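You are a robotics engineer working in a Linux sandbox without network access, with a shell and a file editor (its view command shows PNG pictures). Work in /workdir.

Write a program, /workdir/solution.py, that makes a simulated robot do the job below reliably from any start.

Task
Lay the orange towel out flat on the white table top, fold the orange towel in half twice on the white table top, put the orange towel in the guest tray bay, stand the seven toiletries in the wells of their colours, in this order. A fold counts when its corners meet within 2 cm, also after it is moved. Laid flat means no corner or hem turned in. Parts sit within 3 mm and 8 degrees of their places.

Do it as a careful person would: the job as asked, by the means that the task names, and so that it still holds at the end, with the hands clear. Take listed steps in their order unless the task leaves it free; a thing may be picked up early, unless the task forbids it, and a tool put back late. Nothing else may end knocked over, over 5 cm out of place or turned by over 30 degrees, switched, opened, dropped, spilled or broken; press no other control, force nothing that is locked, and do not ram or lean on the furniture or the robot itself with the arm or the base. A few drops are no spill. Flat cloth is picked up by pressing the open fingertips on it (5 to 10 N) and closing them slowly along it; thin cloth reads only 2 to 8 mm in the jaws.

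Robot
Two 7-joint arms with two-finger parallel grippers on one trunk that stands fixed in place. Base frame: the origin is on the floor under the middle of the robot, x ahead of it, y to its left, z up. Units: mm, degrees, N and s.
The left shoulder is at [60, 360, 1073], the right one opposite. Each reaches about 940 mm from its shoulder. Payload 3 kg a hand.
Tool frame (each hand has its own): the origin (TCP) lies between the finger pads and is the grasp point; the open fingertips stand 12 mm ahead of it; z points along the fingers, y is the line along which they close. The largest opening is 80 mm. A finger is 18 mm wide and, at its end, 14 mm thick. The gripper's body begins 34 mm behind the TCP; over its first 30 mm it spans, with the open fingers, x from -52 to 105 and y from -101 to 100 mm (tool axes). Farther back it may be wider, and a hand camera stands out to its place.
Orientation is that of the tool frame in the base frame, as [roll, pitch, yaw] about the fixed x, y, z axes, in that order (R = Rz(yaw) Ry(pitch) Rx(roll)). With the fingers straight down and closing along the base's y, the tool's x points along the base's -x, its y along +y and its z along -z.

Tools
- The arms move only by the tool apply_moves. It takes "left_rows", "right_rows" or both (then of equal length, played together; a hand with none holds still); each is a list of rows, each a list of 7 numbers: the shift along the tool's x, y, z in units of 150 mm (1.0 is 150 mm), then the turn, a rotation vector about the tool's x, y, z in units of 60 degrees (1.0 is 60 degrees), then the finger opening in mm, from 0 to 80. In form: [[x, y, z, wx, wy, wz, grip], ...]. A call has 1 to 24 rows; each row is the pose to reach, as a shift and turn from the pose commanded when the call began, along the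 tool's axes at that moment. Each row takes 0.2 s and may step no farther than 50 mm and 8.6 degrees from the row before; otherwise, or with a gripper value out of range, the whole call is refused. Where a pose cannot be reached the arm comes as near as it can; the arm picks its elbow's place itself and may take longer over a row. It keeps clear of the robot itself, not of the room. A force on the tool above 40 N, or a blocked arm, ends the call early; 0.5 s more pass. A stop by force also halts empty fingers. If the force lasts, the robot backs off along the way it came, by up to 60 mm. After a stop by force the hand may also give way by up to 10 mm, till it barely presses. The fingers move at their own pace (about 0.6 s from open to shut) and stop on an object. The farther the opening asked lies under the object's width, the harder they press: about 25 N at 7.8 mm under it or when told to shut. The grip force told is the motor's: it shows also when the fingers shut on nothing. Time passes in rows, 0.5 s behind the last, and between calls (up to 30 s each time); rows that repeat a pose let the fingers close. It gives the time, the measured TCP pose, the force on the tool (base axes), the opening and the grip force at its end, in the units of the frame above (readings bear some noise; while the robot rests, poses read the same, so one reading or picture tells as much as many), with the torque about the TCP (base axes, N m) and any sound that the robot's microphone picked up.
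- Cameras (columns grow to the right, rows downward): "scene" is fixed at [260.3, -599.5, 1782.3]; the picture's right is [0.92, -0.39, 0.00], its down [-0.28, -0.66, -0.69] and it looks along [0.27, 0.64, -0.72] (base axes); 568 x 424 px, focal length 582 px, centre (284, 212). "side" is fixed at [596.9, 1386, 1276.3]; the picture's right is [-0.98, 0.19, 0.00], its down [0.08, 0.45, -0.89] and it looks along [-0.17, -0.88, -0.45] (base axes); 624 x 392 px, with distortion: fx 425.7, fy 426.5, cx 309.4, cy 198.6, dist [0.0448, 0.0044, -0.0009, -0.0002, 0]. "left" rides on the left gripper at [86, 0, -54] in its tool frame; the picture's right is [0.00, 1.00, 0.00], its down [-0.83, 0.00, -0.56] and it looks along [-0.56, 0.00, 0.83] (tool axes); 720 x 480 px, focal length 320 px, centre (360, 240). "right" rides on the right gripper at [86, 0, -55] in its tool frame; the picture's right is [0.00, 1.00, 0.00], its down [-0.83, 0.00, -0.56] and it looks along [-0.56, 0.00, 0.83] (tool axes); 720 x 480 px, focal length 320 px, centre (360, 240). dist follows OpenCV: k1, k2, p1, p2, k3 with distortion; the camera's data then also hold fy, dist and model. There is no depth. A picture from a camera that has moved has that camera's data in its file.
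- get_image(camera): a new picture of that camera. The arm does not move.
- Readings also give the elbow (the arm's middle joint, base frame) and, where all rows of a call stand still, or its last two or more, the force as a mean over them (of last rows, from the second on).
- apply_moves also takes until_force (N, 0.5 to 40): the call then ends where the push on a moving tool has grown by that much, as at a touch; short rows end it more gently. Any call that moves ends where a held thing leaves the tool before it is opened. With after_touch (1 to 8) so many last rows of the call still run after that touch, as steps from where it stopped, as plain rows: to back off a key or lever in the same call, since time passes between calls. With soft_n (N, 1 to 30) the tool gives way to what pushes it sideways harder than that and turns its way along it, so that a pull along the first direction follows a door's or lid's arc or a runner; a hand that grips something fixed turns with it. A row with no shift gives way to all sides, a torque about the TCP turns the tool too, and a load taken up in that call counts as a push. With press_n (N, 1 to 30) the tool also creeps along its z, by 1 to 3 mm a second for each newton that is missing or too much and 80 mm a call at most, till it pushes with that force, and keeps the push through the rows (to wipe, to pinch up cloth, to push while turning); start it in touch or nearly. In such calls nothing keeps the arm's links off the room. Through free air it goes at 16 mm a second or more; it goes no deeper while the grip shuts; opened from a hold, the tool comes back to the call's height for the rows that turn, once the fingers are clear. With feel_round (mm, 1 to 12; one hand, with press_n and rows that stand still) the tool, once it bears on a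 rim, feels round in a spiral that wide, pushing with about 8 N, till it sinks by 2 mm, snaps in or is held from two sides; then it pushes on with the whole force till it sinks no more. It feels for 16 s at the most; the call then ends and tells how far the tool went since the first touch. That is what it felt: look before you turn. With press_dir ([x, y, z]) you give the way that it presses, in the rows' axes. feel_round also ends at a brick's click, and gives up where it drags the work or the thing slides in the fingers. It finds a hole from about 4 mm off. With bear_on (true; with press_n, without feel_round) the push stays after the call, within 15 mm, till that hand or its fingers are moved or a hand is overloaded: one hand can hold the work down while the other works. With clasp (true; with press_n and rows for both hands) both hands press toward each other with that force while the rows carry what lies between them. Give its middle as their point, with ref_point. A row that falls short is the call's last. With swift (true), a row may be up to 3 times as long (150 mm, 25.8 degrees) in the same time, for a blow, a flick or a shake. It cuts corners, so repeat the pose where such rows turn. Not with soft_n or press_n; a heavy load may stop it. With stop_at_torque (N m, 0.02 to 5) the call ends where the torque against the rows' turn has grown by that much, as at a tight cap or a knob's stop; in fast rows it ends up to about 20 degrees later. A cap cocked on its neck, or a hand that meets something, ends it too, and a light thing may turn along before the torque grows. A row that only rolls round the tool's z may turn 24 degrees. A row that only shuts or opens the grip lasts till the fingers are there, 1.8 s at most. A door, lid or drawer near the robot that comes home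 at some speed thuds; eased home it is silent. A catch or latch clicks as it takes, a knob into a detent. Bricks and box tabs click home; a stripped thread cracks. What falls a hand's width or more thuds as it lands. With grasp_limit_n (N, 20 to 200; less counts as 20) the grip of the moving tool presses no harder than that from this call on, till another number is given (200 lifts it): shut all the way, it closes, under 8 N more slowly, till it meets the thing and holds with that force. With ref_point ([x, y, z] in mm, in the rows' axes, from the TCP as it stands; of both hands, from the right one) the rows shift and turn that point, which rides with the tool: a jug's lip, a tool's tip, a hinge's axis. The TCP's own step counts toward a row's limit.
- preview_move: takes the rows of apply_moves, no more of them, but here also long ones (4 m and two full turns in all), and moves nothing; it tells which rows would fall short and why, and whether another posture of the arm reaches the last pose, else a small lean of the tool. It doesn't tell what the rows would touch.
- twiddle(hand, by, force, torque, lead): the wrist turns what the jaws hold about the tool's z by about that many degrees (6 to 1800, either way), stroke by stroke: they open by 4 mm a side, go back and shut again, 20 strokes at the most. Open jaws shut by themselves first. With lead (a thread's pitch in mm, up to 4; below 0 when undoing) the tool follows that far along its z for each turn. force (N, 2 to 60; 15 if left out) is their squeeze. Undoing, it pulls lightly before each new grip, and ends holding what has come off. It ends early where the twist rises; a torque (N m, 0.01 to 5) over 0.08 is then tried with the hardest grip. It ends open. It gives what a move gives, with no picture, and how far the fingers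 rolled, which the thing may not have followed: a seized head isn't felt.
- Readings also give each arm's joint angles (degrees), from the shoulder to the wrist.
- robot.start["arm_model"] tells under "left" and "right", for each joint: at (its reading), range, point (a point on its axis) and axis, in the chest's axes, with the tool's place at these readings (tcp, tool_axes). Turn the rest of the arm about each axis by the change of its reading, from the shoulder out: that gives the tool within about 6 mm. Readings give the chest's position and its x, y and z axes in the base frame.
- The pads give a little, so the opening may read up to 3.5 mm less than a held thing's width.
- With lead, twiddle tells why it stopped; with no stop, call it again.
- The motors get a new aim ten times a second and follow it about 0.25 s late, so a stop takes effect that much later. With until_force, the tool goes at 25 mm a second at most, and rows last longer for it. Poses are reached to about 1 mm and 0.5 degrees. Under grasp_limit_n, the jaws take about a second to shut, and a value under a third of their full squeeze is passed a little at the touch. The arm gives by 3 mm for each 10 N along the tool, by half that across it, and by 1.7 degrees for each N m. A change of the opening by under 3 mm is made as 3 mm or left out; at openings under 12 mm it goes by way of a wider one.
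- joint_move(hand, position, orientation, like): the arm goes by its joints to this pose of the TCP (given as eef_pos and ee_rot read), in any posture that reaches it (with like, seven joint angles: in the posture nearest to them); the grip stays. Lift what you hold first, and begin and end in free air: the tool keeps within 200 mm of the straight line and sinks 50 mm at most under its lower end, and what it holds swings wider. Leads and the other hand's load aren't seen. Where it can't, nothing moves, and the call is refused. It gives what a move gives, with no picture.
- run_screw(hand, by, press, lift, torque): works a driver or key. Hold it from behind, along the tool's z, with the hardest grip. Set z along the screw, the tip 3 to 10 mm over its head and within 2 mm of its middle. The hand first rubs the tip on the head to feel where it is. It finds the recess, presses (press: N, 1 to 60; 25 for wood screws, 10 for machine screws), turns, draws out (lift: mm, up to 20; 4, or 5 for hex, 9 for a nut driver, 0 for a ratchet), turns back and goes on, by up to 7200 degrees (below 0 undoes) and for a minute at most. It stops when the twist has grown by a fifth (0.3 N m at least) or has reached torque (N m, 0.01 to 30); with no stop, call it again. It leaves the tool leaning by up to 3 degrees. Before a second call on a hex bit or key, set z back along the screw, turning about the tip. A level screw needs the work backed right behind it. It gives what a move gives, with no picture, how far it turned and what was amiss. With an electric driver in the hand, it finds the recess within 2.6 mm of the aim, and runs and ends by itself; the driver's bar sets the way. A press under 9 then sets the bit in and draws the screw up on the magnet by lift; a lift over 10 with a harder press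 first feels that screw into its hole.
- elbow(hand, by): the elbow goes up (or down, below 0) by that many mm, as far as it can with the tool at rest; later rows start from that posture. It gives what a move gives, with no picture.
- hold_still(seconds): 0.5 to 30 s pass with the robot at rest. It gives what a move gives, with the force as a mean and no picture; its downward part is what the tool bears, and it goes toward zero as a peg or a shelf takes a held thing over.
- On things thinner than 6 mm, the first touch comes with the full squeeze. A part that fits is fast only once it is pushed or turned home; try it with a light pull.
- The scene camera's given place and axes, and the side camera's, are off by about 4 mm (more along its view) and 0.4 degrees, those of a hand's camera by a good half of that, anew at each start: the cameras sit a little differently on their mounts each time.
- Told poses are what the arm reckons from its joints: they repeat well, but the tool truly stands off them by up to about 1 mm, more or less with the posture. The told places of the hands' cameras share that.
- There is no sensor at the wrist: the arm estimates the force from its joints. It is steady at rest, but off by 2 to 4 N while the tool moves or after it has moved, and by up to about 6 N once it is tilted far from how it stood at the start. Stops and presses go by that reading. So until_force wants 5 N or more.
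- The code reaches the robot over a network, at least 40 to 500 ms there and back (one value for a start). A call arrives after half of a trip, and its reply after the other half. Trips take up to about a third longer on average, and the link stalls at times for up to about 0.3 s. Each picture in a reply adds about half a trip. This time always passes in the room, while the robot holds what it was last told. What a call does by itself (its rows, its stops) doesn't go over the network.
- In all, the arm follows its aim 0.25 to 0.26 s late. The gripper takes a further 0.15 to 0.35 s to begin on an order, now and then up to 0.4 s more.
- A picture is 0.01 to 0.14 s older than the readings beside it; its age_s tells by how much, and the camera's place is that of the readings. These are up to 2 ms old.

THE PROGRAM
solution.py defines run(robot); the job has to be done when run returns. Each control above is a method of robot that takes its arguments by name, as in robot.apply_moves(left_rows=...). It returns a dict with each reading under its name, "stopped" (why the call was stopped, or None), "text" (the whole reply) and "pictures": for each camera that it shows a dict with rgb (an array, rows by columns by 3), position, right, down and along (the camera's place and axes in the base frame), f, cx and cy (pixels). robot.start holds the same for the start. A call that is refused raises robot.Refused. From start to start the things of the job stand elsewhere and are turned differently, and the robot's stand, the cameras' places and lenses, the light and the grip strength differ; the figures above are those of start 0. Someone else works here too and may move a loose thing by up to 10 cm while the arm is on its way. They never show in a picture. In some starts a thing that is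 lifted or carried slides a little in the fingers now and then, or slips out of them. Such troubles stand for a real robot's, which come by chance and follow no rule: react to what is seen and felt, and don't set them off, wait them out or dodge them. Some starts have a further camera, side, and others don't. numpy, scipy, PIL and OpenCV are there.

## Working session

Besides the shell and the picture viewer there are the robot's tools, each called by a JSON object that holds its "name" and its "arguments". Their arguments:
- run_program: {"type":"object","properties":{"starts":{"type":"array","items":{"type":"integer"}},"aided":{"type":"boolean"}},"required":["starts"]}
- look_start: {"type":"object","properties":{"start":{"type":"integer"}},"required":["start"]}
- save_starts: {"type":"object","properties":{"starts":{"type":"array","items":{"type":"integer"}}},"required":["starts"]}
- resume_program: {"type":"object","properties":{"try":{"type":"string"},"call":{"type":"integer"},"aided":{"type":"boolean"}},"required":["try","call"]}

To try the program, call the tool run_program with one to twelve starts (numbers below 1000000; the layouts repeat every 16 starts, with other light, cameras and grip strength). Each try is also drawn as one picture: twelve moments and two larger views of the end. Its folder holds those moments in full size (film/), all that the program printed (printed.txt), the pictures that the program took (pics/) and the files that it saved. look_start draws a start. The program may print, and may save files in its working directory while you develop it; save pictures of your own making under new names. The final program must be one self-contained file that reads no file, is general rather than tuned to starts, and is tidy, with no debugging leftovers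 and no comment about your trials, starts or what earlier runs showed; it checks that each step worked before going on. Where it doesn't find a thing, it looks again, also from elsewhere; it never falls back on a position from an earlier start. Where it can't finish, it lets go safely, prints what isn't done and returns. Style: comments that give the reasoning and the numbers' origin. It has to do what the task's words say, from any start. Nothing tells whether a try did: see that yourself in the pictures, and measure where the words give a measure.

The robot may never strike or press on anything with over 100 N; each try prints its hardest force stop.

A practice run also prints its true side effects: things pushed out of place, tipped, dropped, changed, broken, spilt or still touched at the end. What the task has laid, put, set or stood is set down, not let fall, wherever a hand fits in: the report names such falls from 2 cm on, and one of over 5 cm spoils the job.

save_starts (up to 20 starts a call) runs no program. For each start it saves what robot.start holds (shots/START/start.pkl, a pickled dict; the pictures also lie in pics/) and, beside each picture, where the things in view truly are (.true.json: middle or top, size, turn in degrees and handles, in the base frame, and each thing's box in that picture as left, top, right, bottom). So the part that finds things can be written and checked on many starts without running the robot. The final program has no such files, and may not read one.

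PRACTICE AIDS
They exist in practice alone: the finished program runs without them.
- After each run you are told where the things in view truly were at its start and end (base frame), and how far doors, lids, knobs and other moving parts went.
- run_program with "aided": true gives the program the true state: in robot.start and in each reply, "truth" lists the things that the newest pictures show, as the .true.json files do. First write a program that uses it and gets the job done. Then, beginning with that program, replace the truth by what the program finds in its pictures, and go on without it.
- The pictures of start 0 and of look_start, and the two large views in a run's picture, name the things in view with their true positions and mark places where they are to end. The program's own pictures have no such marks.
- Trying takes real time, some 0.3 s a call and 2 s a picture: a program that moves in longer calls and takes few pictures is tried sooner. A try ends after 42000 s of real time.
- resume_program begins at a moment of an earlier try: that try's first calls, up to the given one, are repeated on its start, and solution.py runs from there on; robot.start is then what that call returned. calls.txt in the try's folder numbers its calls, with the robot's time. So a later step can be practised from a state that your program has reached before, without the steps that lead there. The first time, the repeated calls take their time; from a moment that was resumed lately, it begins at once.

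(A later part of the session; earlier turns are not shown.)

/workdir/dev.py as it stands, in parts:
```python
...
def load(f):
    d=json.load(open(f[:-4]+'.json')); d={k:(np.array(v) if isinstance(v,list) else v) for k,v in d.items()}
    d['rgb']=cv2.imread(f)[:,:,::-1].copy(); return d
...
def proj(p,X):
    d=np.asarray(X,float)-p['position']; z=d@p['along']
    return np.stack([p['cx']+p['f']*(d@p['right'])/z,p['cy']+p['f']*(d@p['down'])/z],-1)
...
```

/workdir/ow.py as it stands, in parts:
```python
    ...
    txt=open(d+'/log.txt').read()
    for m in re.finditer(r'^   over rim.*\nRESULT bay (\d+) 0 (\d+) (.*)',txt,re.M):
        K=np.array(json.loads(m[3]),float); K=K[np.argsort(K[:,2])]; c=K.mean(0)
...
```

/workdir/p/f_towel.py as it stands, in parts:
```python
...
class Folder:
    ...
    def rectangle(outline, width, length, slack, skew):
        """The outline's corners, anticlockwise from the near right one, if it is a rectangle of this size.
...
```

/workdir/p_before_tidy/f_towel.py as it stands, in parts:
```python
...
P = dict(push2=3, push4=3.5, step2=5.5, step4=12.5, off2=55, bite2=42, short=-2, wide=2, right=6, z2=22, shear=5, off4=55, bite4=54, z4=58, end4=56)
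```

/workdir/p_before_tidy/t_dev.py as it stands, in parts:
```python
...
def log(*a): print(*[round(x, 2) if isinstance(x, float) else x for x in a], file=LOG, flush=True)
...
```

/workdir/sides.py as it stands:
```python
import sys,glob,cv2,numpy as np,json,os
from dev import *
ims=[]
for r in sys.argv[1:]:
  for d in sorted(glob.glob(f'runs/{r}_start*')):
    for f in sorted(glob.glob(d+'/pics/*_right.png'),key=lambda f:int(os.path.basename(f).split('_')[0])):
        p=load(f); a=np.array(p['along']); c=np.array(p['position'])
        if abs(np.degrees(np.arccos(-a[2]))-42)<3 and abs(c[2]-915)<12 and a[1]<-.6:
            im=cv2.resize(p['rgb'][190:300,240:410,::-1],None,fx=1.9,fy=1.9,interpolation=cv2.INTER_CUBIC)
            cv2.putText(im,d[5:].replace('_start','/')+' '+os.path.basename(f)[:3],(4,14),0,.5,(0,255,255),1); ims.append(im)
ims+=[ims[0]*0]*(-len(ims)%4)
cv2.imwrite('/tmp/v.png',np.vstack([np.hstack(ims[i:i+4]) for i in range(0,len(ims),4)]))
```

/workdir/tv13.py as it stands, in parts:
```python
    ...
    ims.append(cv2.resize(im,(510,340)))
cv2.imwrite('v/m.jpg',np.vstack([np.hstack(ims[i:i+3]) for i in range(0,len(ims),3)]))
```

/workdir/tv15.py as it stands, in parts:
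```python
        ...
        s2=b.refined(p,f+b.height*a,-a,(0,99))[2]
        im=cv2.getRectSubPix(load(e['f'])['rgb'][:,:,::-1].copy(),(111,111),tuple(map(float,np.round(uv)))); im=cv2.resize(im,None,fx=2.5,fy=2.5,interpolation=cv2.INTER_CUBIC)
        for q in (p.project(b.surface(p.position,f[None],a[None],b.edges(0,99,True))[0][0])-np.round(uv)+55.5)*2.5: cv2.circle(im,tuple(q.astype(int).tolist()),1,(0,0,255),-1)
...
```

```bash
cd /workdir && python3 st.py 083 | sed 's/@[0-9]*//g' | cut -c1-190; python3 f1.py 083 | cut -c1-130; grep -h "over rim\|pinched" runs/083_start*/log.txt | cut -c1-120
```

```text
083/152 flat f1 R(-3 +1) L(+2 -15) | fold2 (+1 -1)(-5 +5)(-7 -2) =8 | bay (-6 +8)(-13 +17)(-14 +13) =21 gap 16.2 4.5
083/152 flat f1 R(+0 +0) L(+1 -13) | fold2 (+2 -1)(-2 -2)(-1 -6) =6 | bay (-5 +8)(-9 +6)(-3 +3) =11 gap 15.0 12.6
      / the corners have come apart / no clear way to grasp the red bottle
083/153 flat f1 R(-2 +7) L(-18 -12) | fold2 (+0 -7)(-12 -6)(+9 -10) =21 | bay (-4 -6)(-12 -7)(+15 -12) =27 gap 12.9 4.2
083/153 flat f1 R(+8 +8) L(+3 -13) | fold2 (+7 -7)(+1 +2)(+0 -6) =11 | bay (+1 -5)(-4 +5)(+1 -5) =11 gap 12.9 0.0
      / the corners have come apart / a bottle slipped in the fingers / a bottle slipped in the fingers
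083/154 flat f1 R(+2 -1) L(-3 -10) | fold2 (+5 +0)(+5 +2)(+12 -6) =13 | bay (+4 +6)(+6 +8)(+20 -4) =20 gap 15.7 0.0
      / a bottle slipped in the fingers
083/155 flat f1 R(-2 -1) L(-2 -14) | fold2 (-1 +1)(-1 +0)(+2 -3) =5 | bay (-6 +9)(-5 +8)(+0 +6) =11 gap 15.4 12.8
083/156 flat f1 R(-3 +4) L(-7 -11) | fold2 (+3 -4)(-6 +2)(+2 -3) =11 | bay (-2 -3)(-10 +5)(+4 -5) =17 gap 12.9 11.4
083/157 flat f1 R(+7 +13) L(+0 -7) | fold2 (+11 -12)(+13 -3)(+15 -13) =20 | bay (+9 -6)(+12 +7)(+18 -7) =19 gap 12.6 11.5
      / no clear way to grasp the red bottle / the arm fell short of its aim
083/158 flat f1 R(-3 +2) L(+2 -12) | fold2 (-1 -3)(-6 +0)(-9 -4) =10 | bay (-7 +10)(-10 +10)(-12 +9) =15 gap 13.7 11.8
083/159 flat f1 R(-3 +0) L(+1 -11) | fold2 (+2 +0)(-2 +0)(-3 -4) =6 | bay (-12 +21)(-15 +24)(-19 +23) =30 gap 13.5 4.2
083/159 flat f1 R(+2 +0) L(-9 -13) | fold2 (+4 +0)(+2 -4)(+12 -7) =14 | bay (-4 +7)(-5 +5)(+9 +1) =15 gap 13.8 12.0
      / the corners have come apart
083/161 flat f1 R(+1 +0) L(+5 -11) | fold2 (+4 -1)(+0 +4)(-4 -4) =9 | bay (-1 +0)(-4 +6)(-3 -3) =9 gap 12.8 11.2
083/164 flat f1 R(-4 +1) L(+2 -14) | fold2 (-1 +0)(-5 +2)(-11 -1) =11 | bay (-8 +15)(-12 +20)(-15 +21) =26 gap 14.8 12.5
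083/165 flat f1 R(+3 +3) L(+5 -10) | fold2 (+5 -3)(+2 -1)(-2 -8) =9 | bay (+16 +23)(+12 +31)(+13 +20) =33 gap 10.6 4.2
083/165 flat f1 R(+2 -1) L(-2 -14) | fold2 (+4 +0)(-5 +8)(-2 -2) =12 | bay (-4 +0)(-8 +8)(-6 -3) =11 gap 12.2 11.0
      / a layer slipped from the fingers / the kite shows no second corner / no clear way to grasp the yellow bottle
083/166 flat f1 R(+1 -1) L(+6 -14) | fold2 (+2 +1)(-1 +6)(-5 -1) =8 | bay (-9 +9)(-11 +16)(-9 +10) =19 gap 14.6 3.7
083/166 flat f1 R(-5 +1) L(+5 -12) | fold2 (-2 -1)(-7 +4)(-11 -5) =12 | bay (-13 +14)(-18 +28)(-19 +22) =33 gap 14.6 4.7
083/166 flat f1 R(+0 +3) L(+5 -12) | fold2 (+0 -1)(-4 +1)(-6 -5) =8 | bay (-8 -2)(-15 +4)(-13 -3) =16 gap 13.3 11.8
      / the corners have come apart / the kite shows no second corner / the corners have come apart
083/152  flat near 467 far 479 | top 461 bot 477 R [-3  1] L [  2 -15] fold2 L3-L4 [ 2 -7] =8 bay L3-L4 [1 4] =21 ['24.6', '24.9',
083/152  flat near 477 far 471 | top 463 bot 476 R [0 0] L [  1 -13] fold2 L3-L4 [-1 -4] =6 bay L3-L4 [-6  3] =11 ['24.9', '24.9',
083/153  flat near 477 far 465 | top 459 bot 478 R [-2  7] L [-18 -12] fold2 L3-L4 [-21  -4] =21 bay L3-L4 [-27   5] =27 ['24.7', 
083/153  flat near 467 far 479 | top 456 bot 477 R [8 8] L [  3 -13] fold2 L3-L4 [ 1 -8] =11 bay L3-L4 [-5 10] =11 ['25.5', '24.8'
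083/154  flat near 461 far 479 | top 466 bot 475 R [ 2 -1] L [ -3 -10] fold2 L3-L4 [-7 -8] =13 bay L3-L4 [-14  12] =20 ['24.7', '2
083/155  flat near 477 far 466 | top 463 bot 476 R [-2 -1] L [ -2 -14] fold2 L3-L4 [-3 -3] =5 bay L3-L4 [-5  2] =11 ['25.1', '24.8
083/156  flat near 468 far 477 | top 460 bot 475 R [-3  4] L [ -7 -11] fold2 L3-L4 [-8 -5] =11 bay L3-L4 [-14  10] =17 ['24.9', '2
083/157  flat near 477 far 466 | top 457 bot 478 R [ 7 13] L [ 0 -7] fold2 L3-L4 [ -2 -10] =20 bay L3-L4 [-6 14] =19 ['24.8', '24.
083/158  flat near 465 far 478 | top 460 bot 474 R [-3  2] L [  2 -12] fold2 L3-L4 [ 3 -4] =10 bay L3-L4 [2 1] =15 ['24.5', '25.3'
083/159  flat near 477 far 467 | top 465 bot 476 R [-3  0] L [  1 -11] fold2 L3-L4 [ 1 -4] =6 bay L3-L4 [4 1] =30 ['25.2', '25.2',
083/159  flat near 470 far 476 | top 461 bot 474 R [2 0] L [ -9 -13] fold2 L3-L4 [-10  -3] =14 bay L3-L4 [-14   4] =15 ['25.0', '2
083/161  flat near 477 far 461 | top 465 bot 476 R [1 0] L [  5 -11] fold2 L3-L4 [ 4 -8] =9 bay L3-L4 [-1  9] =9 ['25.2', '25.2', 
083/164  flat near 467 far 478 | top 462 bot 477 R [-4  1] L [  2 -14] fold2 L3-L4 [ 6 -3] =11 bay L3-L4 [ 3 -1] =26 ['24.7', '24.
083/165  flat near 466 far 478 | top 463 bot 476 R [3 3] L [  5 -10] fold2 L3-L4 [ 4 -7] =9 bay L3-L4 [-1 11] =33 ['25.1', '25.1',
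083/165  flat near 467 far 477 | top 462 bot 475 R [ 2 -1] L [ -2 -14] fold2 L3-L4 [ -3 -10] =12 bay L3-L4 [-2 11] =11 ['25.1', '2
083/166  flat near 467 far 476 | top 462 bot 475 R [ 1 -1] L [  6 -14] fold2 L3-L4 [ 4 -7] =8 bay L3-L4 [-2  6] =19 ['24.5', '24.5
083/166  flat near 477 far 465 | top 463 bot 476 R [-5  1] L [  5 -12] fold2 L3-L4 [ 4 -9] =12 bay L3-L4 [1 6] =33 ['24.5', '25.1'
083/166  flat near 477 far 468 | top 462 bot 477 R [0 3] L [  5 -12] fold2 L3-L4 [ 2 -6] =8 bay L3-L4 [-2  7] =16 ['25.4', '25.4',
   pinched 425.06
   over rim [-35.  -19.3] width 156.64 apart 22.04 [ 591.  -226.7] [ 609.6 -248.7]
   pinched 434.66
   over rim [-32. -19.] width 156.39 apart 11.02 [ 602.8 -235.5] [ 613.  -248.9]
   pinched 434.22
   over rim [-26.8  -6. ] width 152.47 apart 17.18 [ 602.1 -204.8] [ 617.4 -217.7]
   pinched 426.69
   over rim [-31.2 -22.9] width 153.59 apart 11.94 [ 605.7 -192.1] [ 615.1 -209.2]
   pinched 419.23
   over rim [-29.6 -21.5] width 153.76 apart 7.68 [ 712.4 -258.5] [ 717.6 -262.9]
   pinched 433.9
   over rim [-32.2 -14.5] width 155.74 apart 14.8 [ 595.5 -238.6] [ 609.3 -253.4]
   pinched 425.69
   over rim [-32.6 -17.6] width 153.0 apart 7.01 [ 649.8 -248.4] [ 654.5 -253.2]
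   pinched 433.61
   over rim [-34.3 -22.2] width 149.36 apart 5.77 [ 560.8 -255.1] [ 564.4 -260.6]
   pinched 421.77
   over rim [-30.1 -19.1] width 157.16 apart 12.26 [ 546.7 -177.4] [ 559.  -190.3]
   pinched 434.08
   over rim [-30.5 -13.1] width 162.9 apart 20.88 [580.7 -76.5] [602.2 -85.7]
   pinched 425.83
   over rim [-33.1 -24. ] width 157.5 apart 10.3 [601.1 -99.3] [ 611.2 -110.2]
   pinched 432.85
   over rim [-30. -23.] width 151.4 apart 9.46 [ 656.4 -234.8] [ 664.6 -249.9]
   pinched 422.29
   over rim [-22.9 -11.2] width 156.83 apart 5.88 [ 598.4 -177.3] [ 605.1 -187.5]
   pinched 424.59
   pinched 424.64
   over rim [-35.  -17.4] width 154.69 apart 13.81 [ 549.9 -136.6] [ 560.2 -156. ]
   pinched 424.1
   over rim [-33.9 -17.3] width 154.06 apart 22.34 [ 642.7 -228.3] [ 661.9 -250.2]
   pinched 434.44
   over rim [-33.7  -8.3] width 168.48 apart 27.12 [ 623.7 -227.5] [ 650.8 -243.5]
   pinched 434.68
   over rim [-32.6 -21.1] width 158.09 apart 6.92 [ 651.2 -230.1] [ 655.8 -235.1]
```

```bash
cd /workdir && sed -i 's/fx=2.5,fy=2.5/fx=1.9,fy=1.9/; s/%3)/%4)/; s/i:i+3\]) for i in range(0,len(ims),3)/i:i+4]) for i in range(0,len(ims),4)/' sides.py && python3 sides.py 083
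```

```text
(no output)
```

View /tmp/v.png

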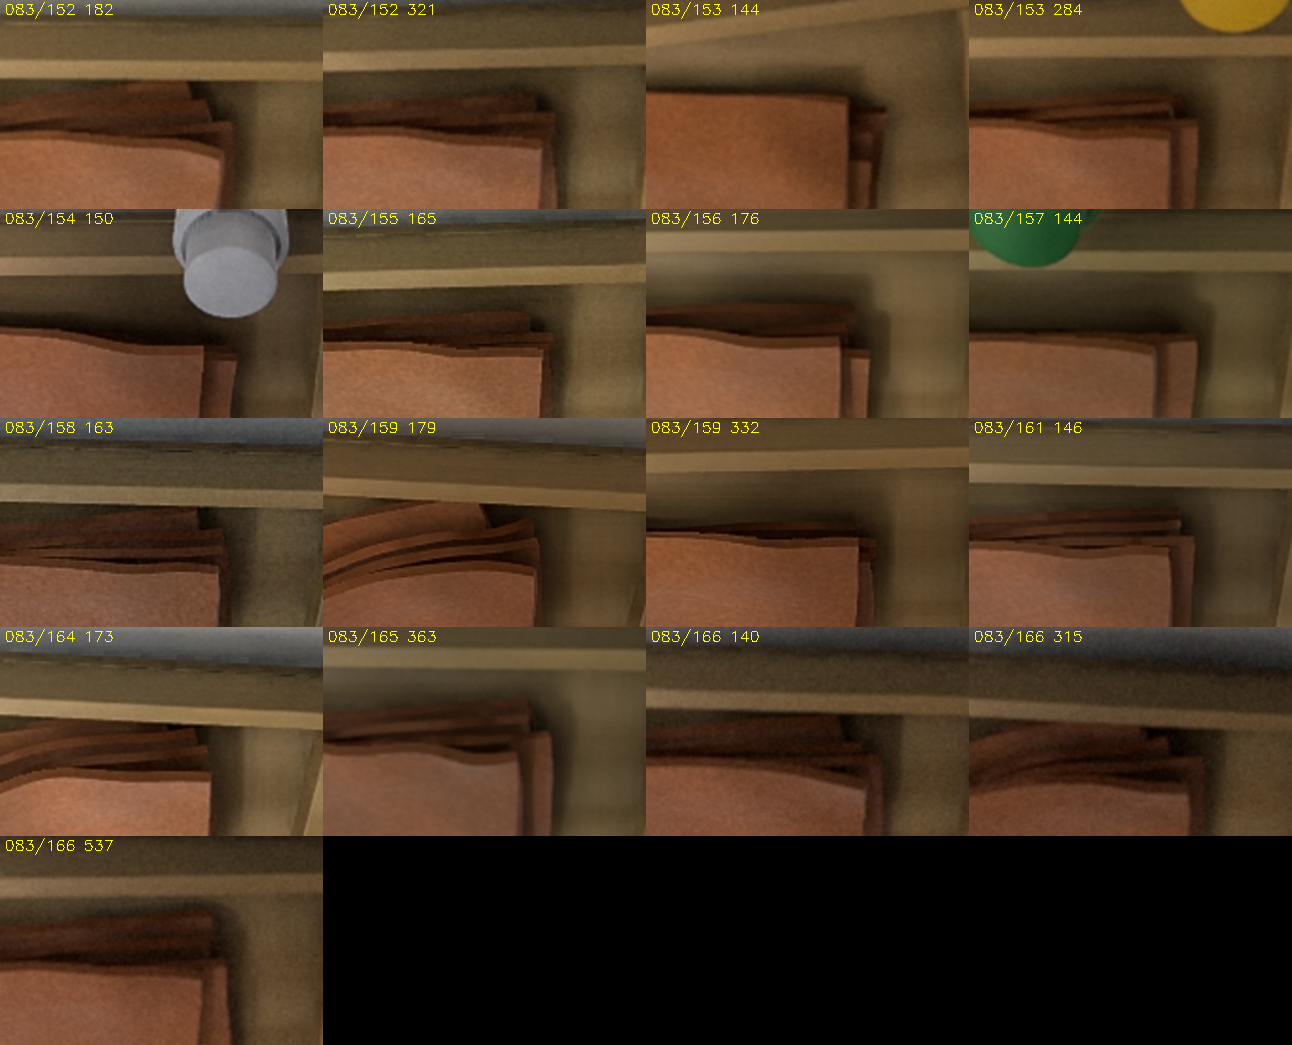

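```bash
cd /workdir && cat > ct.py <<'E'
import sys,re,glob,json,numpy as np
# ct.py run/start[/attempt] : the corners (L1..L4) relative to the right TCP through the carry, as (out, left, up)
for a in sys.argv[1:]:
    r,s,*k=a.split('/'); txt=open(f'runs/{r}_start{s}/log.txt').read()
    m=list(re.finditer(r'^RESULT fold2 (\d+) .*? (\[\[.*?\]\])\n.*?^RESULT (bay|fail) \d+ 0 (\d+)',txt,re.M|re.S))[int(k[0]) if k else 0]
    order=np.argsort(np.array(json.loads(m[2]))[:,2]); print(a,'from',m[1],'=',m[4]); last=None
    for g in re.finditer(r'^\[(\d+)\] apply.* R \[(.*?)\] \[(.*?)\] F \[(.*?)\] gap (\S+).*\n +TRUTH (\[\[.*?\]\])',m[0],re.M):
        p=np.array(g[2].split(),float); yaw=np.radians(float(g[3].split()[2])); K=np.array(json.loads(g[6]),float)[order]
        out=np.array([-np.sin(yaw),np.cos(yaw)]); out*=1 if (out[0]>.7 or out[1]<-.7) else -1
        F=np.array([[*out,0],[-out[1],out[0],0],[0,0,1]]); Q=((K-p)@F.T).round().astype(int)
        print(' ',g[1],'z',round(p[2]-740),'gap',g[5].rjust(4),*['(%+3d %+3d %+3d)'%tuple(q) for q in Q])
E
python3 ct.py 083/159 083/164 083/166/1 083/161 083/156
```

```text
083/159 from 128 = 30
  133 z 24 gap 77.0 (+20 +47 -21) (+21 +49 -14) (+20 +45  -9) (+16 +43  +2)
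  134 z 20 gap 24.2 (+27 +36 -15) (+29 +38  -8) (+32 +32  +4) (+26 +35 +25)
  135 z 23 gap 13.5 (+20 +36 -15) (+25 +36  -7) (+29 +30  +5) (+17 +39 +32)
  136 z 259 gap 12.5 (+19 +40 -10) (+24 +37  -2) (+26 +31 +11) ( +4 +38 +40)
  137 z 269 gap 12.0 (+26 +36 -12) (+28 +35  -1) (+26 +29  +9) ( -1 +39 +36)
  138 z 75 gap 12.2 (+24 +37 -18) (+25 +38  -3) (+24 +31  +8) ( -1 +39 +36)
  139 z 74 gap 12.2 (+24 +37 -18) (+26 +38  -3) (+25 +31  +8) ( -1 +39 +35)
  140 z 74 gap 68.4 ( +0 +72 -65) (+21 +60 -64) (+24 +57 -57) (+23 +53 -44)
083/164 from 121 = 26
  126 z 24 gap 76.7 (+19 +55 -21) (+18 +54 -14) (+20 +50  -9) (+18 +44  +3)
  127 z 21 gap 23.4 (+35 +35 -12) (+31 +42  +0) (+30 +37  +5) (+21 +36 +33)
  128 z 23 gap 14.8 (+30 +34  -9) (+25 +42  +2) (+25 +39  +9) ( +6 +38 +42)
  129 z 260 gap 13.3 (+26 +42  -5) (+20 +45  +5) (+20 +42 +10) ( -9 +38 +42)
  130 z 269 gap 12.5 (+32 +42  -7) (+26 +44  +3) (+23 +40  +8) ( -7 +40 +39)
  131 z 269 gap 12.5 (+33 +41  -7) (+26 +44  +3) (+24 +39  +8) ( -5 +41 +39)
  132 z 74 gap 12.5 (+26 +48 -14) (+25 +45  +0) (+23 +41  +6) ( -2 +42 +38)
  133 z 73 gap 12.5 (+25 +48 -15) (+24 +44  +0) (+22 +40  +6) ( -4 +42 +38)
  134 z 73 gap 68.1 ( +9 +76 -64) (+24 +68 -59) (+29 +64 -55) (+30 +60 -43)
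083/166/1 from 253 = 33
  258 z 24 gap 76.9 (+17 +55 -19) (+16 +52 -14) (+21 +48  -7) (+13 +44  +3)
  259 z 23 gap 22.9 (+35 +37 -11) (+24 +43  +8) (+29 +36 +10) ( +3 +41 +37)
  260 z 20 gap 23.2 (+35 +37 -12) (+23 +44  +8) (+28 +38 +10) ( +3 +40 +38)
  261 z 23 gap 14.6 (+33 +33  -7) (+18 +43 +11) (+24 +37 +12) (-10 +36 +42)
  262 z 258 gap 13.3 (+30 +40  -5) (+12 +46  +9) (+20 +40 +12) (-22 +35 +36)
  263 z 269 gap 12.4 (+28 +46  -4) (+13 +46  +3) (+17 +44  +8) (-16 +36 +35)
  264 z 268 gap 12.4 (+27 +46  -4) (+12 +46  +2) (+17 +44  +8) (-16 +36 +34)
  265 z 74 gap 12.7 (+20 +52  -9) (+12 +47  +2) (+17 +45  +7) (-15 +37 +35)
  266 z 73 gap 12.4 (+19 +52  -9) (+12 +47  +2) (+17 +45  +7) (-15 +37 +35)
  267 z 73 gap 67.9 ( -5 +76 -62) ( +9 +63 -59) (+23 +58 -55) (+17 +57 -42)
083/161 from 100 = 9
  105 z 24 gap 76.0 (+18 +46 -21) (+18 +50 -15) (+22 +46 -10) (+15 +42  +1)
  106 z 21 gap 24.4 (+30 +32 -11) (+29 +40  +0) (+30 +35  +3) (+17 +37 +30)
  107 z 24 gap 12.8 (+22 +34  -9) (+20 +41  +1) (+23 +38  +4) ( -3 +37 +39)
  108 z 260 gap 12.0 (+23 +35  -3) (+18 +42  +6) (+22 +38  +8) (-16 +37 +37)
  109 z 271 gap 11.2 (+22 +39  -8) (+16 +45  +2) (+20 +40  +4) (-12 +37 +34)
  110 z 75 gap 11.2 (+20 +39  -8) (+14 +46  +2) (+18 +41  +4) (-12 +37 +35)
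  111 z 74 gap 11.2 (+20 +38  -8) (+14 +46  +1) (+18 +41  +3) (-12 +37 +35)
  112 z 75 gap 68.0 (+31 +53 -66) (+31 +52 -60) (+37 +49 -55) (+28 +50 -48)
083/156 from 121 = 17
  126 z 24 gap 77.1 (+18 +42 -20) (+14 +45 -12) (+20 +36  -6) (+14 +43  +4)
  127 z 22 gap 23.4 (+26 +32 -14) (+18 +38  +6) (+20 +30  +6) ( +6 +41 +36)
  128 z 21 gap 23.7 (+26 +31 -14) (+19 +38  +5) (+21 +30  +5) ( +7 +41 +35)
  129 z 24 gap 12.9 (+20 +31 -14) (+17 +35  +5) (+18 +26  +5) (-16 +27 +43)
  130 z 258 gap 12.0 (+20 +33 -18) (+14 +39  -2) (+13 +30  +4) (-25 +33 +35)
  131 z 270 gap 11.4 (+18 +36 -16) (+11 +40  -1) (+12 +30  +3) (-22 +32 +34)
  132 z 269 gap 11.4 (+19 +35 -16) (+12 +40  +0) (+13 +30  +4) (-22 +32 +34)
  133 z 74 gap 11.4 (+19 +35 -17) (+13 +39  +0) (+13 +30  +4) (-21 +32 +34)
  134 z 73 gap 11.4 (+19 +34 -16) (+12 +39  +0) (+12 +30  +4) (-22 +32 +34)
  135 z 72 gap 67.8 (+27 +42 -63) (+24 +40 -57) (+32 +32 -51) (+22 +46 -43)
```

```bash
cd /workdir && cat > tops.py <<'E'
import sys,glob,cv2,numpy as np,json,os,re
from dev import *
T=[(565,340),(665,-60),(565,40),(665,-60),(615,-10),(565,40),(665,-60),(665,40),(615,-60),(615,-10),(715,-60),(615,-60),(665,-60),(565,-60),(565,-10),(615,90)]
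ims=[]
for r in sys.argv[1:]:
  for d in sorted(glob.glob(f'runs/{r}_start*')):
    s=int(d.split('start')[1]); tx,ty=T[s%16]; fs=sorted(glob.glob(d+'/pics/*_right.png'),key=lambda f:int(os.path.basename(f).split('_')[0]))
    res=re.findall(r'RESULT bay (\d+) 0 (\d+)',open(d+'/log.txt').read()) if os.path.exists(d+'/log.txt') else []
    for f0,f in zip(fs,fs[1:]):
        p=load(f); a=np.array(p['along']); c=np.array(p['position'])
        if abs(np.degrees(np.arccos(-a[2]))-42)<3 and abs(c[2]-915)<12 and a[1]<-.6:
            p=load(f0); n=int(os.path.basename(f)[:3])
            X,Y=np.meshgrid(np.arange(-160,160.),np.arange(115,-115.,-1)); P=np.stack([X+tx-125,Y+ty-258,X*0+765],-1)
            uv=proj(p,P.reshape(-1,3)).reshape(*X.shape,2).astype(np.float32)
            im=cv2.remap(np.ascontiguousarray(p['rgb'][...,::-1]),uv[...,0],uv[...,1],cv2.INTER_LINEAR); im=cv2.convertScaleAbs(im,alpha=130/im.mean())
            cv2.rectangle(im,(40,115-76),(280,115+76),(255,255,0),1); cv2.circle(im,(160+54,115-23),3,(255,0,255),-1)
            sp=min(res,key=lambda t:abs(int(t[0])-n))[1] if res else ''
            cv2.putText(im,d[5:].replace('_start','/')+' ='+sp,(4,14),0,.5,(0,0,0),2); ims.append(im)
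ims+=[ims[0]*0]*(-len(ims)%4)
cv2.imwrite('/tmp/v.png',np.vstack([np.hstack(ims[i:i+4]) for i in range(0,len(ims),4)]))
E
python3 tops.py 083
```

```text
(no output)
```

View /tmp/v.png

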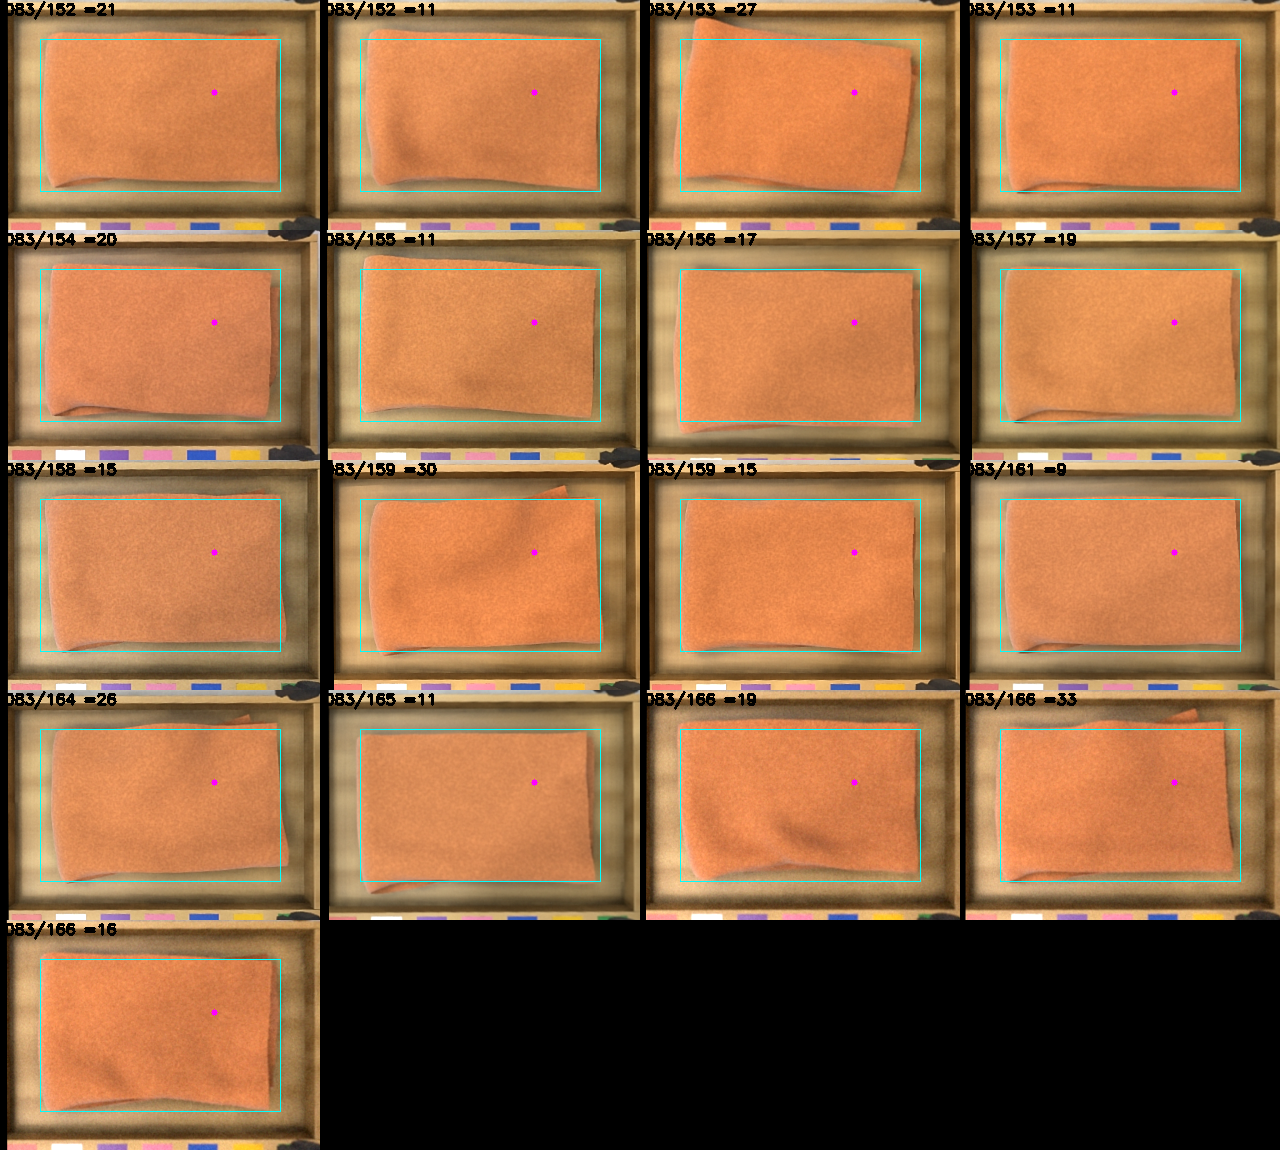

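```bash
cd /workdir && cat > ft.py <<'E'
import sys,re,glob,json,numpy as np
# the held corners relative to their TCPs through the first fold
for d in sorted(sum((glob.glob(f'runs/{r}_start*') for r in sys.argv[1:]),[])):
  txt=open(d+'/log.txt').read()
  for m in re.finditer(r'^RESULT flat \d+ .*? (\[\[.*?\]\])\n.*?^RESULT (fold1|fail) \d+ 0 .*? (\[\[.*?\]\])',txt,re.M|re.S):
    if m[2]=='fail': continue
    F=np.array(json.loads(m[1]),float); i=np.argsort(F[:,1]); r=sorted(i[:2],key=lambda j:-F[j,0]); l=sorted(i[2:],key=lambda j:-F[j,0])
    G=list(re.finditer(r'^\[(\d+)\] apply.* L \[(.*?)\] .*? gap (\S+).* R \[(.*?)\] .*? gap (\S+).*\n +TRUTH (\[\[.*?\]\])',m[0],re.M))
    G=[g for g in G if float(g[3])<10 and float(g[5])<10]; E=np.array(json.loads(m[3]),float); o=d[5:].replace('_start','/')
    for name,k,idx in (('R',4,r),('L',2,l)):
        o+=f' | {name} '
        for g in (G[0],G[-1]):
            p=np.array(g[k].split(),float); K=np.array(json.loads(g[6]),float)
            o+='%.1f(%+3.0f %+3.0f %+3.0f) '%(float(g[k+1]),*(K[idx[1]]-p))
        o+='far(%+3.0f %+3.0f) -> (%+3.0f %+3.0f z%2.0f)'%(*(E[idx[0]]-p)[:2],*(E[idx[1]]-p)[:2],E[idx[1],2]-740)
    print(o)
E
python3 ft.py 083 078
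```

```text
078/128 | R 4.6( -1 -20 -12) 4.6( -1 -21 -11) far(+31 -21) -> (+28 -19 z20) | L 4.6( -1 +20 -12) 4.6( -0 +19 -12) far(+35 +31) -> (+37 +19 z14)
078/129 | R 4.5( -2 -20  -9) 4.5( -1 -20  -9) far(+29 -20) -> (+29 -14 z18) | L 6.2( -1 +16  -8) 6.3( -1 +16  -8) far(+34 +34) -> (+31 +14 z10)
078/130 | R 4.2( -2 -20 -12) 4.2( -1 -20 -12) far(+29 -22) -> (+30 -18 z18) | L 4.8( +0 +16  -1) 4.8( +1 +17  -2) far(+32 +33) -> (+34 +22 z 9)
078/131 | R 4.2( -5 -20  -9) 4.2( -5 -20  -9) far(+28 -20) -> (+26 -19 z18) | L 4.2( -0 +21 -12) 4.2( -1 +20 -12) far(+33 +32) -> (+35 +20 z16)
078/132 | R 4.4( -4 -20 -12) 4.4( -4 -21 -12) far(+28 -20) -> (+28 -20 z18) | L 4.9( -1 +18  -3) 4.9( +0 +19  -3) far(+30 +34) -> (+38 +22 z 9)
078/134 | R 4.4( -2 -17 -12) 4.4( -2 -17 -12) far(+27 -18) -> (+28 -15 z16) | L 5.9( -2 +20 -11) 5.9( -2 +19 -10) far(+32 +33) -> (+28 +16 z14)
078/138 | R 4.6( -6 -19 -11) 4.6( -5 -18 -10) far(+29 -20) -> (+26 -18 z18) | L 4.6( -1 +21 -13) 4.6( -2 +21 -13) far(+26 +33) -> (+33 +20 z15)
078/140 | R 4.5( -2 -20 -12) 4.5( -1 -20 -12) far(+29 -21) -> (+26 -19 z20) | L 4.6( -3 +21 -12) 4.6( -3 +21 -13) far(+29 +34) -> (+34 +23 z16)
078/141 | R 4.4( -5 -19 -10) 4.4( -4 -20 -10) far(+28 -20) -> (+24 -20 z19) | L 4.4( -1 +17  -8) 4.4( -1 +18  -7) far(+33 +32) -> (+37 +18 z12)
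078/142 | R 4.2( -1 -20 -12) 4.2( -1 -21 -12) far(+30 -21) -> (+26 -19 z18) | L 4.8( -2 +17 -13) 4.8( -2 +17 -12) far(+31 +35) -> (+34 +17 z14)
083/152 | R 4.8( -3 -20 -11) 4.8( -3 -20 -11) far(+28 -19) -> (+25 -18 z20) | L 4.5( -1 +20 -11) 4.5( -1 +19 -11) far(+32 +34) -> (+34 +19 z18)
083/152 | R 6.0( -2 -19 -12) 6.0( -2 -20 -12) far(+28 -16) -> (+28 -16 z17) | L 4.8( -1 +19 -12) 4.8( -1 +20 -11) far(+32 +31) -> (+33 +18 z16)
083/153 | R 4.1( -1 -16 -10) 4.1( -0 -15 -10) far(+29 -19) -> (+27 -12 z18) | L 2.6( -0 +19  +2) 2.6( -1 +19  +2) far(+33 +30) -> (+15 +18 z11)
083/153 | R 5.8( -1 -18  +4) 5.8( -1 -18  +4) far(+27 -20) -> (+35 -12 z 7) | L 4.4( -1 +19 -13) 4.4( -1 +19 -12) far(+32 +32) -> (+35 +19 z17)
083/154 | R 4.5( -3 -20  -9) 4.5( -4 -19  -9) far(+28 -21) -> (+30 -22 z16) | L 4.5( +0 +16  +7) 4.7( +0 +15  +7) far(+33 +33) -> (+30 +23 z10)
083/155 | R 4.6( -1 -20 -11) 4.6( -2 -20 -11) far(+30 -16) -> (+28 -16 z15) | L 6.1( -2 +20 -12) 6.1( -2 +20 -12) far(+33 +32) -> (+31 +18 z15)
083/156 | R 4.2( -1 -20 -12) 4.2( -2 -20 -12) far(+26 -21) -> (+24 -17 z22) | L 3.0( -0 +11 +10) 3.0( +0 +11 +10) far(+32 +31) -> (+25 +20 z11)
083/157 | R 4.4( -1 -11 -12) 4.4( -1 -10 -11) far(+28 -21) -> (+35  -8 z21) | L 4.8( +0 +15  +3) 4.8( +1 +15  +2) far(+37 +27) -> (+37 +20 z 9)
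083/158 | R 4.3( -2 -20 -11) 4.3( -2 -20 -12) far(+29 -22) -> (+26 -20 z19) | L 4.5( -1 +19 -12) 4.5( -1 +19 -13) far(+31 +30) -> (+33 +18 z20)
083/159 | R 4.4( -1 -22 -12) 4.4( -2 -21 -13) far(+27 -17) -> (+24 -17 z21) | L 4.4( -1 +20  -9) 4.4( -1 +20  -9) far(+33 +30) -> (+34 +18 z17)
083/159 | R 4.4( -1 -20 -13) 4.4( -2 -20 -12) far(+26 -21) -> (+28 -21 z16) | L 3.1( +0 +20  +0) 3.1( +1 +20  +0) far(+33 +29) -> (+24 +16 z 9)
083/161 | R 4.4( -2 -21 -11) 4.4( -1 -22 -11) far(+28 -20) -> (+29 -20 z19) | L 4.0( -2 +20 -12) 4.0( -1 +20 -11) far(+29 +29) -> (+34 +18 z15)
083/164 | R 4.4( -4 -21 -10) 4.4( -4 -20 -10) far(+28 -21) -> (+24 -20 z18) | L 4.7( -1 +19 -12) 4.7( -1 +20 -13) far(+32 +33) -> (+34 +19 z18)
083/165 | R 4.2( -1 -19 -13) 4.2( -2 -19 -13) far(+27 -22) -> (+30 -19 z16) | L 4.2( +1 +16  +5) 4.2( +0 +16  +5) far(+29 +31) -> (+34 +21 z 8)
083/165 | R 4.2( -2 -20 -12) 4.2( -1 -20 -12) far(+27 -18) -> (+29 -19 z17) | L 4.2( -1 +19 -12) 4.2( +0 +19 -12) far(+34 +33) -> (+32 +19 z24)
083/166 | R 4.7( -1 -20 -12) 4.7( -1 -19 -12) far(+28 -18) -> (+29 -19 z16) | L 4.7( -1 +20 -11) 4.7( -1 +19 -10) far(+31 +34) -> (+37 +20 z14)
083/166 | R 6.2( -3 -19 -12) 6.2( -3 -20 -12) far(+30 -18) -> (+25 -17 z20) | L 4.7( -0 +22 -11) 4.7( -1 +21 -10) far(+31 +30) -> (+36 +18 z18)
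083/166 | R 4.3( -2 -19 -10) 4.3( -2 -19 -10) far(+25 -18) -> (+25 -15 z18) | L 4.7( -2 +20 -12) 4.7( -1 +19 -12) far(+32 +30) -> (+37 +18 z12)
```

```bash
cd /workdir && cat > f2.py <<'E'
import sys,re,glob,json,numpy as np
for d in sorted(sum((glob.glob(f'runs/{r}_start*') for r in sys.argv[1:]),[])):
  txt=open(d+'/log.txt').read()
  for m in re.finditer(r'^RESULT flat \d+ .*? (\[\[.*?\]\])\n.*?^RESULT fold1 \d+ 0 .*? (\[\[.*?\]\])\n(.*?)^RESULT (fold2|fail) \d+ 0 .*? (\[\[.*?\]\])',txt,re.M|re.S):
    F=np.array(json.loads(m[1]),float); i=np.argsort(F[:,1]); r=sorted(i[:2],key=lambda j:-F[j,0]); l=sorted(i[2:],key=lambda j:-F[j,0]); L=[r[0],r[1],l[1],l[0]]
    A=np.array(json.loads(m[2]),float)[L]; B=np.array(json.loads(m[5]),float)[L]
    ends=[np.array(json.loads(e)) for e in re.findall(r'^   end (\[\[.*?\]\])',m[3],re.M)]
    G=[g for g in re.finditer(r'^\[(\d+)\] apply.* L \[(.*?)\] .*? gap (\S+).* R \[.*\n +TRUTH (\[\[.*?\]\])',m[3],re.M) if float(g[3])<13]
    f=lambda v:'(%+3.0f %+3.0f)'%tuple(v[:2])
    p=np.array(G[-1][2].split(),float); p0=np.array(G[0][2].split(),float)
    print(d[5:].replace('_start','/'),'L3-L4',f(A[2]-A[3]),'seen',f(ends[0][1]-A[3,:2]),'pinch',f(p0-A[3]),G[-1][3],'| L2-L1',f(A[1]-A[0]),'seen',f(ends[1][1]-A[0,:2]),'rel',f(p-A[0]),'| L1 moved',f(B[0]-A[0]),'L2',f(B[1]-A[0]),'L3',f(B[2]-A[0]),'L4',f(B[3]-A[0]))
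E
python3 f2.py 083 078
```

```text
Traceback (most recent call last):
  File "/workdir/f2.py", line 10, in <module>
    p=np.array(G[-1][2].split(),float); p0=np.array(G[0][2].split(),float)
               ~^^^^
IndexError: list index out of range
```

```bash
cd /workdir && sed -n '/RESULT fold1/,/RESULT fold2/p' runs/083_start154/log.txt | cut -c1-230
```

```text
RESULT fold1 86 0 [2, 10] [[696, 17, 756], [694, 18, 743], [697, 493, 743], [694, 483, 750]]
[87] apply 1s t=221.9  L [648.9 481.  890.7] [-176.   -0.  180.] F [-0.2  2.   1. ] gap 58.0 [  3  24 -16 115  15  44 -23] 
[88] get_i 1s t=None {'camera': 'left'} 
   outline [631.5 356.8] area 0.27 False [([694.0, 491.0], 89, 1.3)]
   end [[554.0, 487.0], [695.0, 491.0]] [[5.0, -6.0], [-10.0, -3.0]]
[89] apply 2s t=224.3  L [640.6 477.7 759.5] [-176.    0. -180.] F [-0.8 -0.1  0.9] gap 58.0 [ -1  39 -10 114  22  30 -28] 
     TRUTH [[696, 17, 755], [694, 18, 743], [697, 493, 743], [694, 483, 750]] 0.52 758.0
[90] apply 8s t=228.0  L [641.6 456.7 757.3] [-174.    1. -180.] F [-0.2  3.7  7.1] gap 15.3 [ -1  38  -8 115  24  29 -28] 
     TRUTH [[696, 18, 756], [694, 18, 743], [685, 490, 752], [684, 481, 765]] 0.5 767.0
[91] apply 3s t=229.2  L [642.2 454.1 757.5] [-174.    1. -180.] F [0.2 3.4 8. ] gap 12.1 [ -2  38  -8 115  24  29 -28] 
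     TRUTH [[696, 18, 756], [694, 18, 743], [685, 488, 750], [682, 479, 764]] 0.5 767.0
[92] apply 6s t=231.3  L [640.9 349.  884.6] [ 180.    0. -180.] F [ 1.4  1.1 -1.7] gap 8.6 [ 18  22 -17 121  10  39  -5] 
     TRUTH [[696, 18, 756], [694, 18, 743], [680, 383, 877], [680, 375, 890]] 0.4 895.0
[93] apply 13s t=236.7  R [643.2 -12.3 899.8] [180. -26. 180.] F [-0.1  1.3  2.2] gap 79.9 [10 53 27 66 -8 87 34] 
     TRUTH [[696, 18, 756], [694, 18, 743], [680, 382, 877], [680, 374, 890]] 0.4 896.0
[94] get_i 1s t=None {'camera': 'right'} 
     TRUTH [[696, 18, 756], [694, 18, 743], [681, 382, 877], [681, 374, 890]] 0.4 896.0
   outline [625.8 145.2] area 0.26 False [([547.0, 24.0], 90, 0.8), ([698.0, 20.0], 95, 0.9)]
   end [[548.0, 21.0], [698.0, 15.0]] [[-1.0, 8.0], [-7.0, 2.0]]
[95] apply 7s t=239.3  R [ 548.3 -298.9  990.9] [-180.    0.  180.] F [-1.   1.2 -0.9] gap 79.9 [-16  -4  23 136   2  48   6] 
     TRUTH [[696, 18, 756], [694, 18, 743], [680, 383, 877], [681, 375, 890]] 0.4 896.0
[96] apply 10s t=242.6  L [647.1  62.6 790.5] [ 180.    0. -180.] F [0.7 1.7 1.2] gap 8.5 [ 36  42 -10 101  10  37  21] 
     TRUTH [[697, 18, 755], [694, 18, 743], [690, 94, 782], [689, 86, 798]] 0.27 806.0
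[97] apply 4s t=243.7  L [647.3  50.6 774.4] [ 176.    0. -180.] F [-0.4  1.4 -0.2] gap 8.5 [ 39  46 -11  97   8  39  25] 
     TRUTH [[696, 13, 752], [692, 13, 743], [693, 79, 773], [690, 69, 786]] 0.26 799.0
[98] apply 6s t=245.5  L [647.5  25.3 773.1] [ 177.    0. -180.] F [ 0.8  0.6 -1.2] gap 57.8 [ 39  48 -10  94   8  41  26] 
     TRUTH [[697, 11, 749], [692, 11, 743], [704, 17, 766], [697, 9, 761]] 0.27 777.0
[99] apply 1s t=247.0  L [647.1  26.8 857.6] [ 178.    0. -180.] F [-1.7  0.9 -0.8] gap 57.8 [ 41  38 -13  97   8  47  26] 
[100] apply 2s t=251.5  L [ 339.   679.4 1018.9] [ 180.    0. -180.] F [ 1.2  0.3 -1. ] gap 78.8 [  5 -28 -52 145 -27  56 -28] 
[101] apply 2s t=254.6  R [625.1  78.2 966.5] [-180.  -14.  180.] F [0.2 1.  0.8] gap 79.9 [ 17  49  30  65 -13  82  43] 
[102] get_i 1s t=None {'camera': 'right'} 
   outline [630.7 129.2] area 0.26 True [([546.0, 19.0], 88, 1.2), ([707.0, 17.0], 109, 5.0), ([712.0, 246.0], 84, 0.9), ([550.0, 242.0], 92, 1.1)]
   sides [160.9 236.7] fill 0.96
RESULT fold2 102 0 13 [[697, 11, 749], [692, 11, 743], [704, 17, 766], [697, 9, 761]]
```

```bash
cd /workdir && sed -i 's/^    f=lambda v/    if not G or len(ends)<2: continue\n    f=lambda v/' f2.py && python3 f2.py 083 078
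```

```text
(no output)
```

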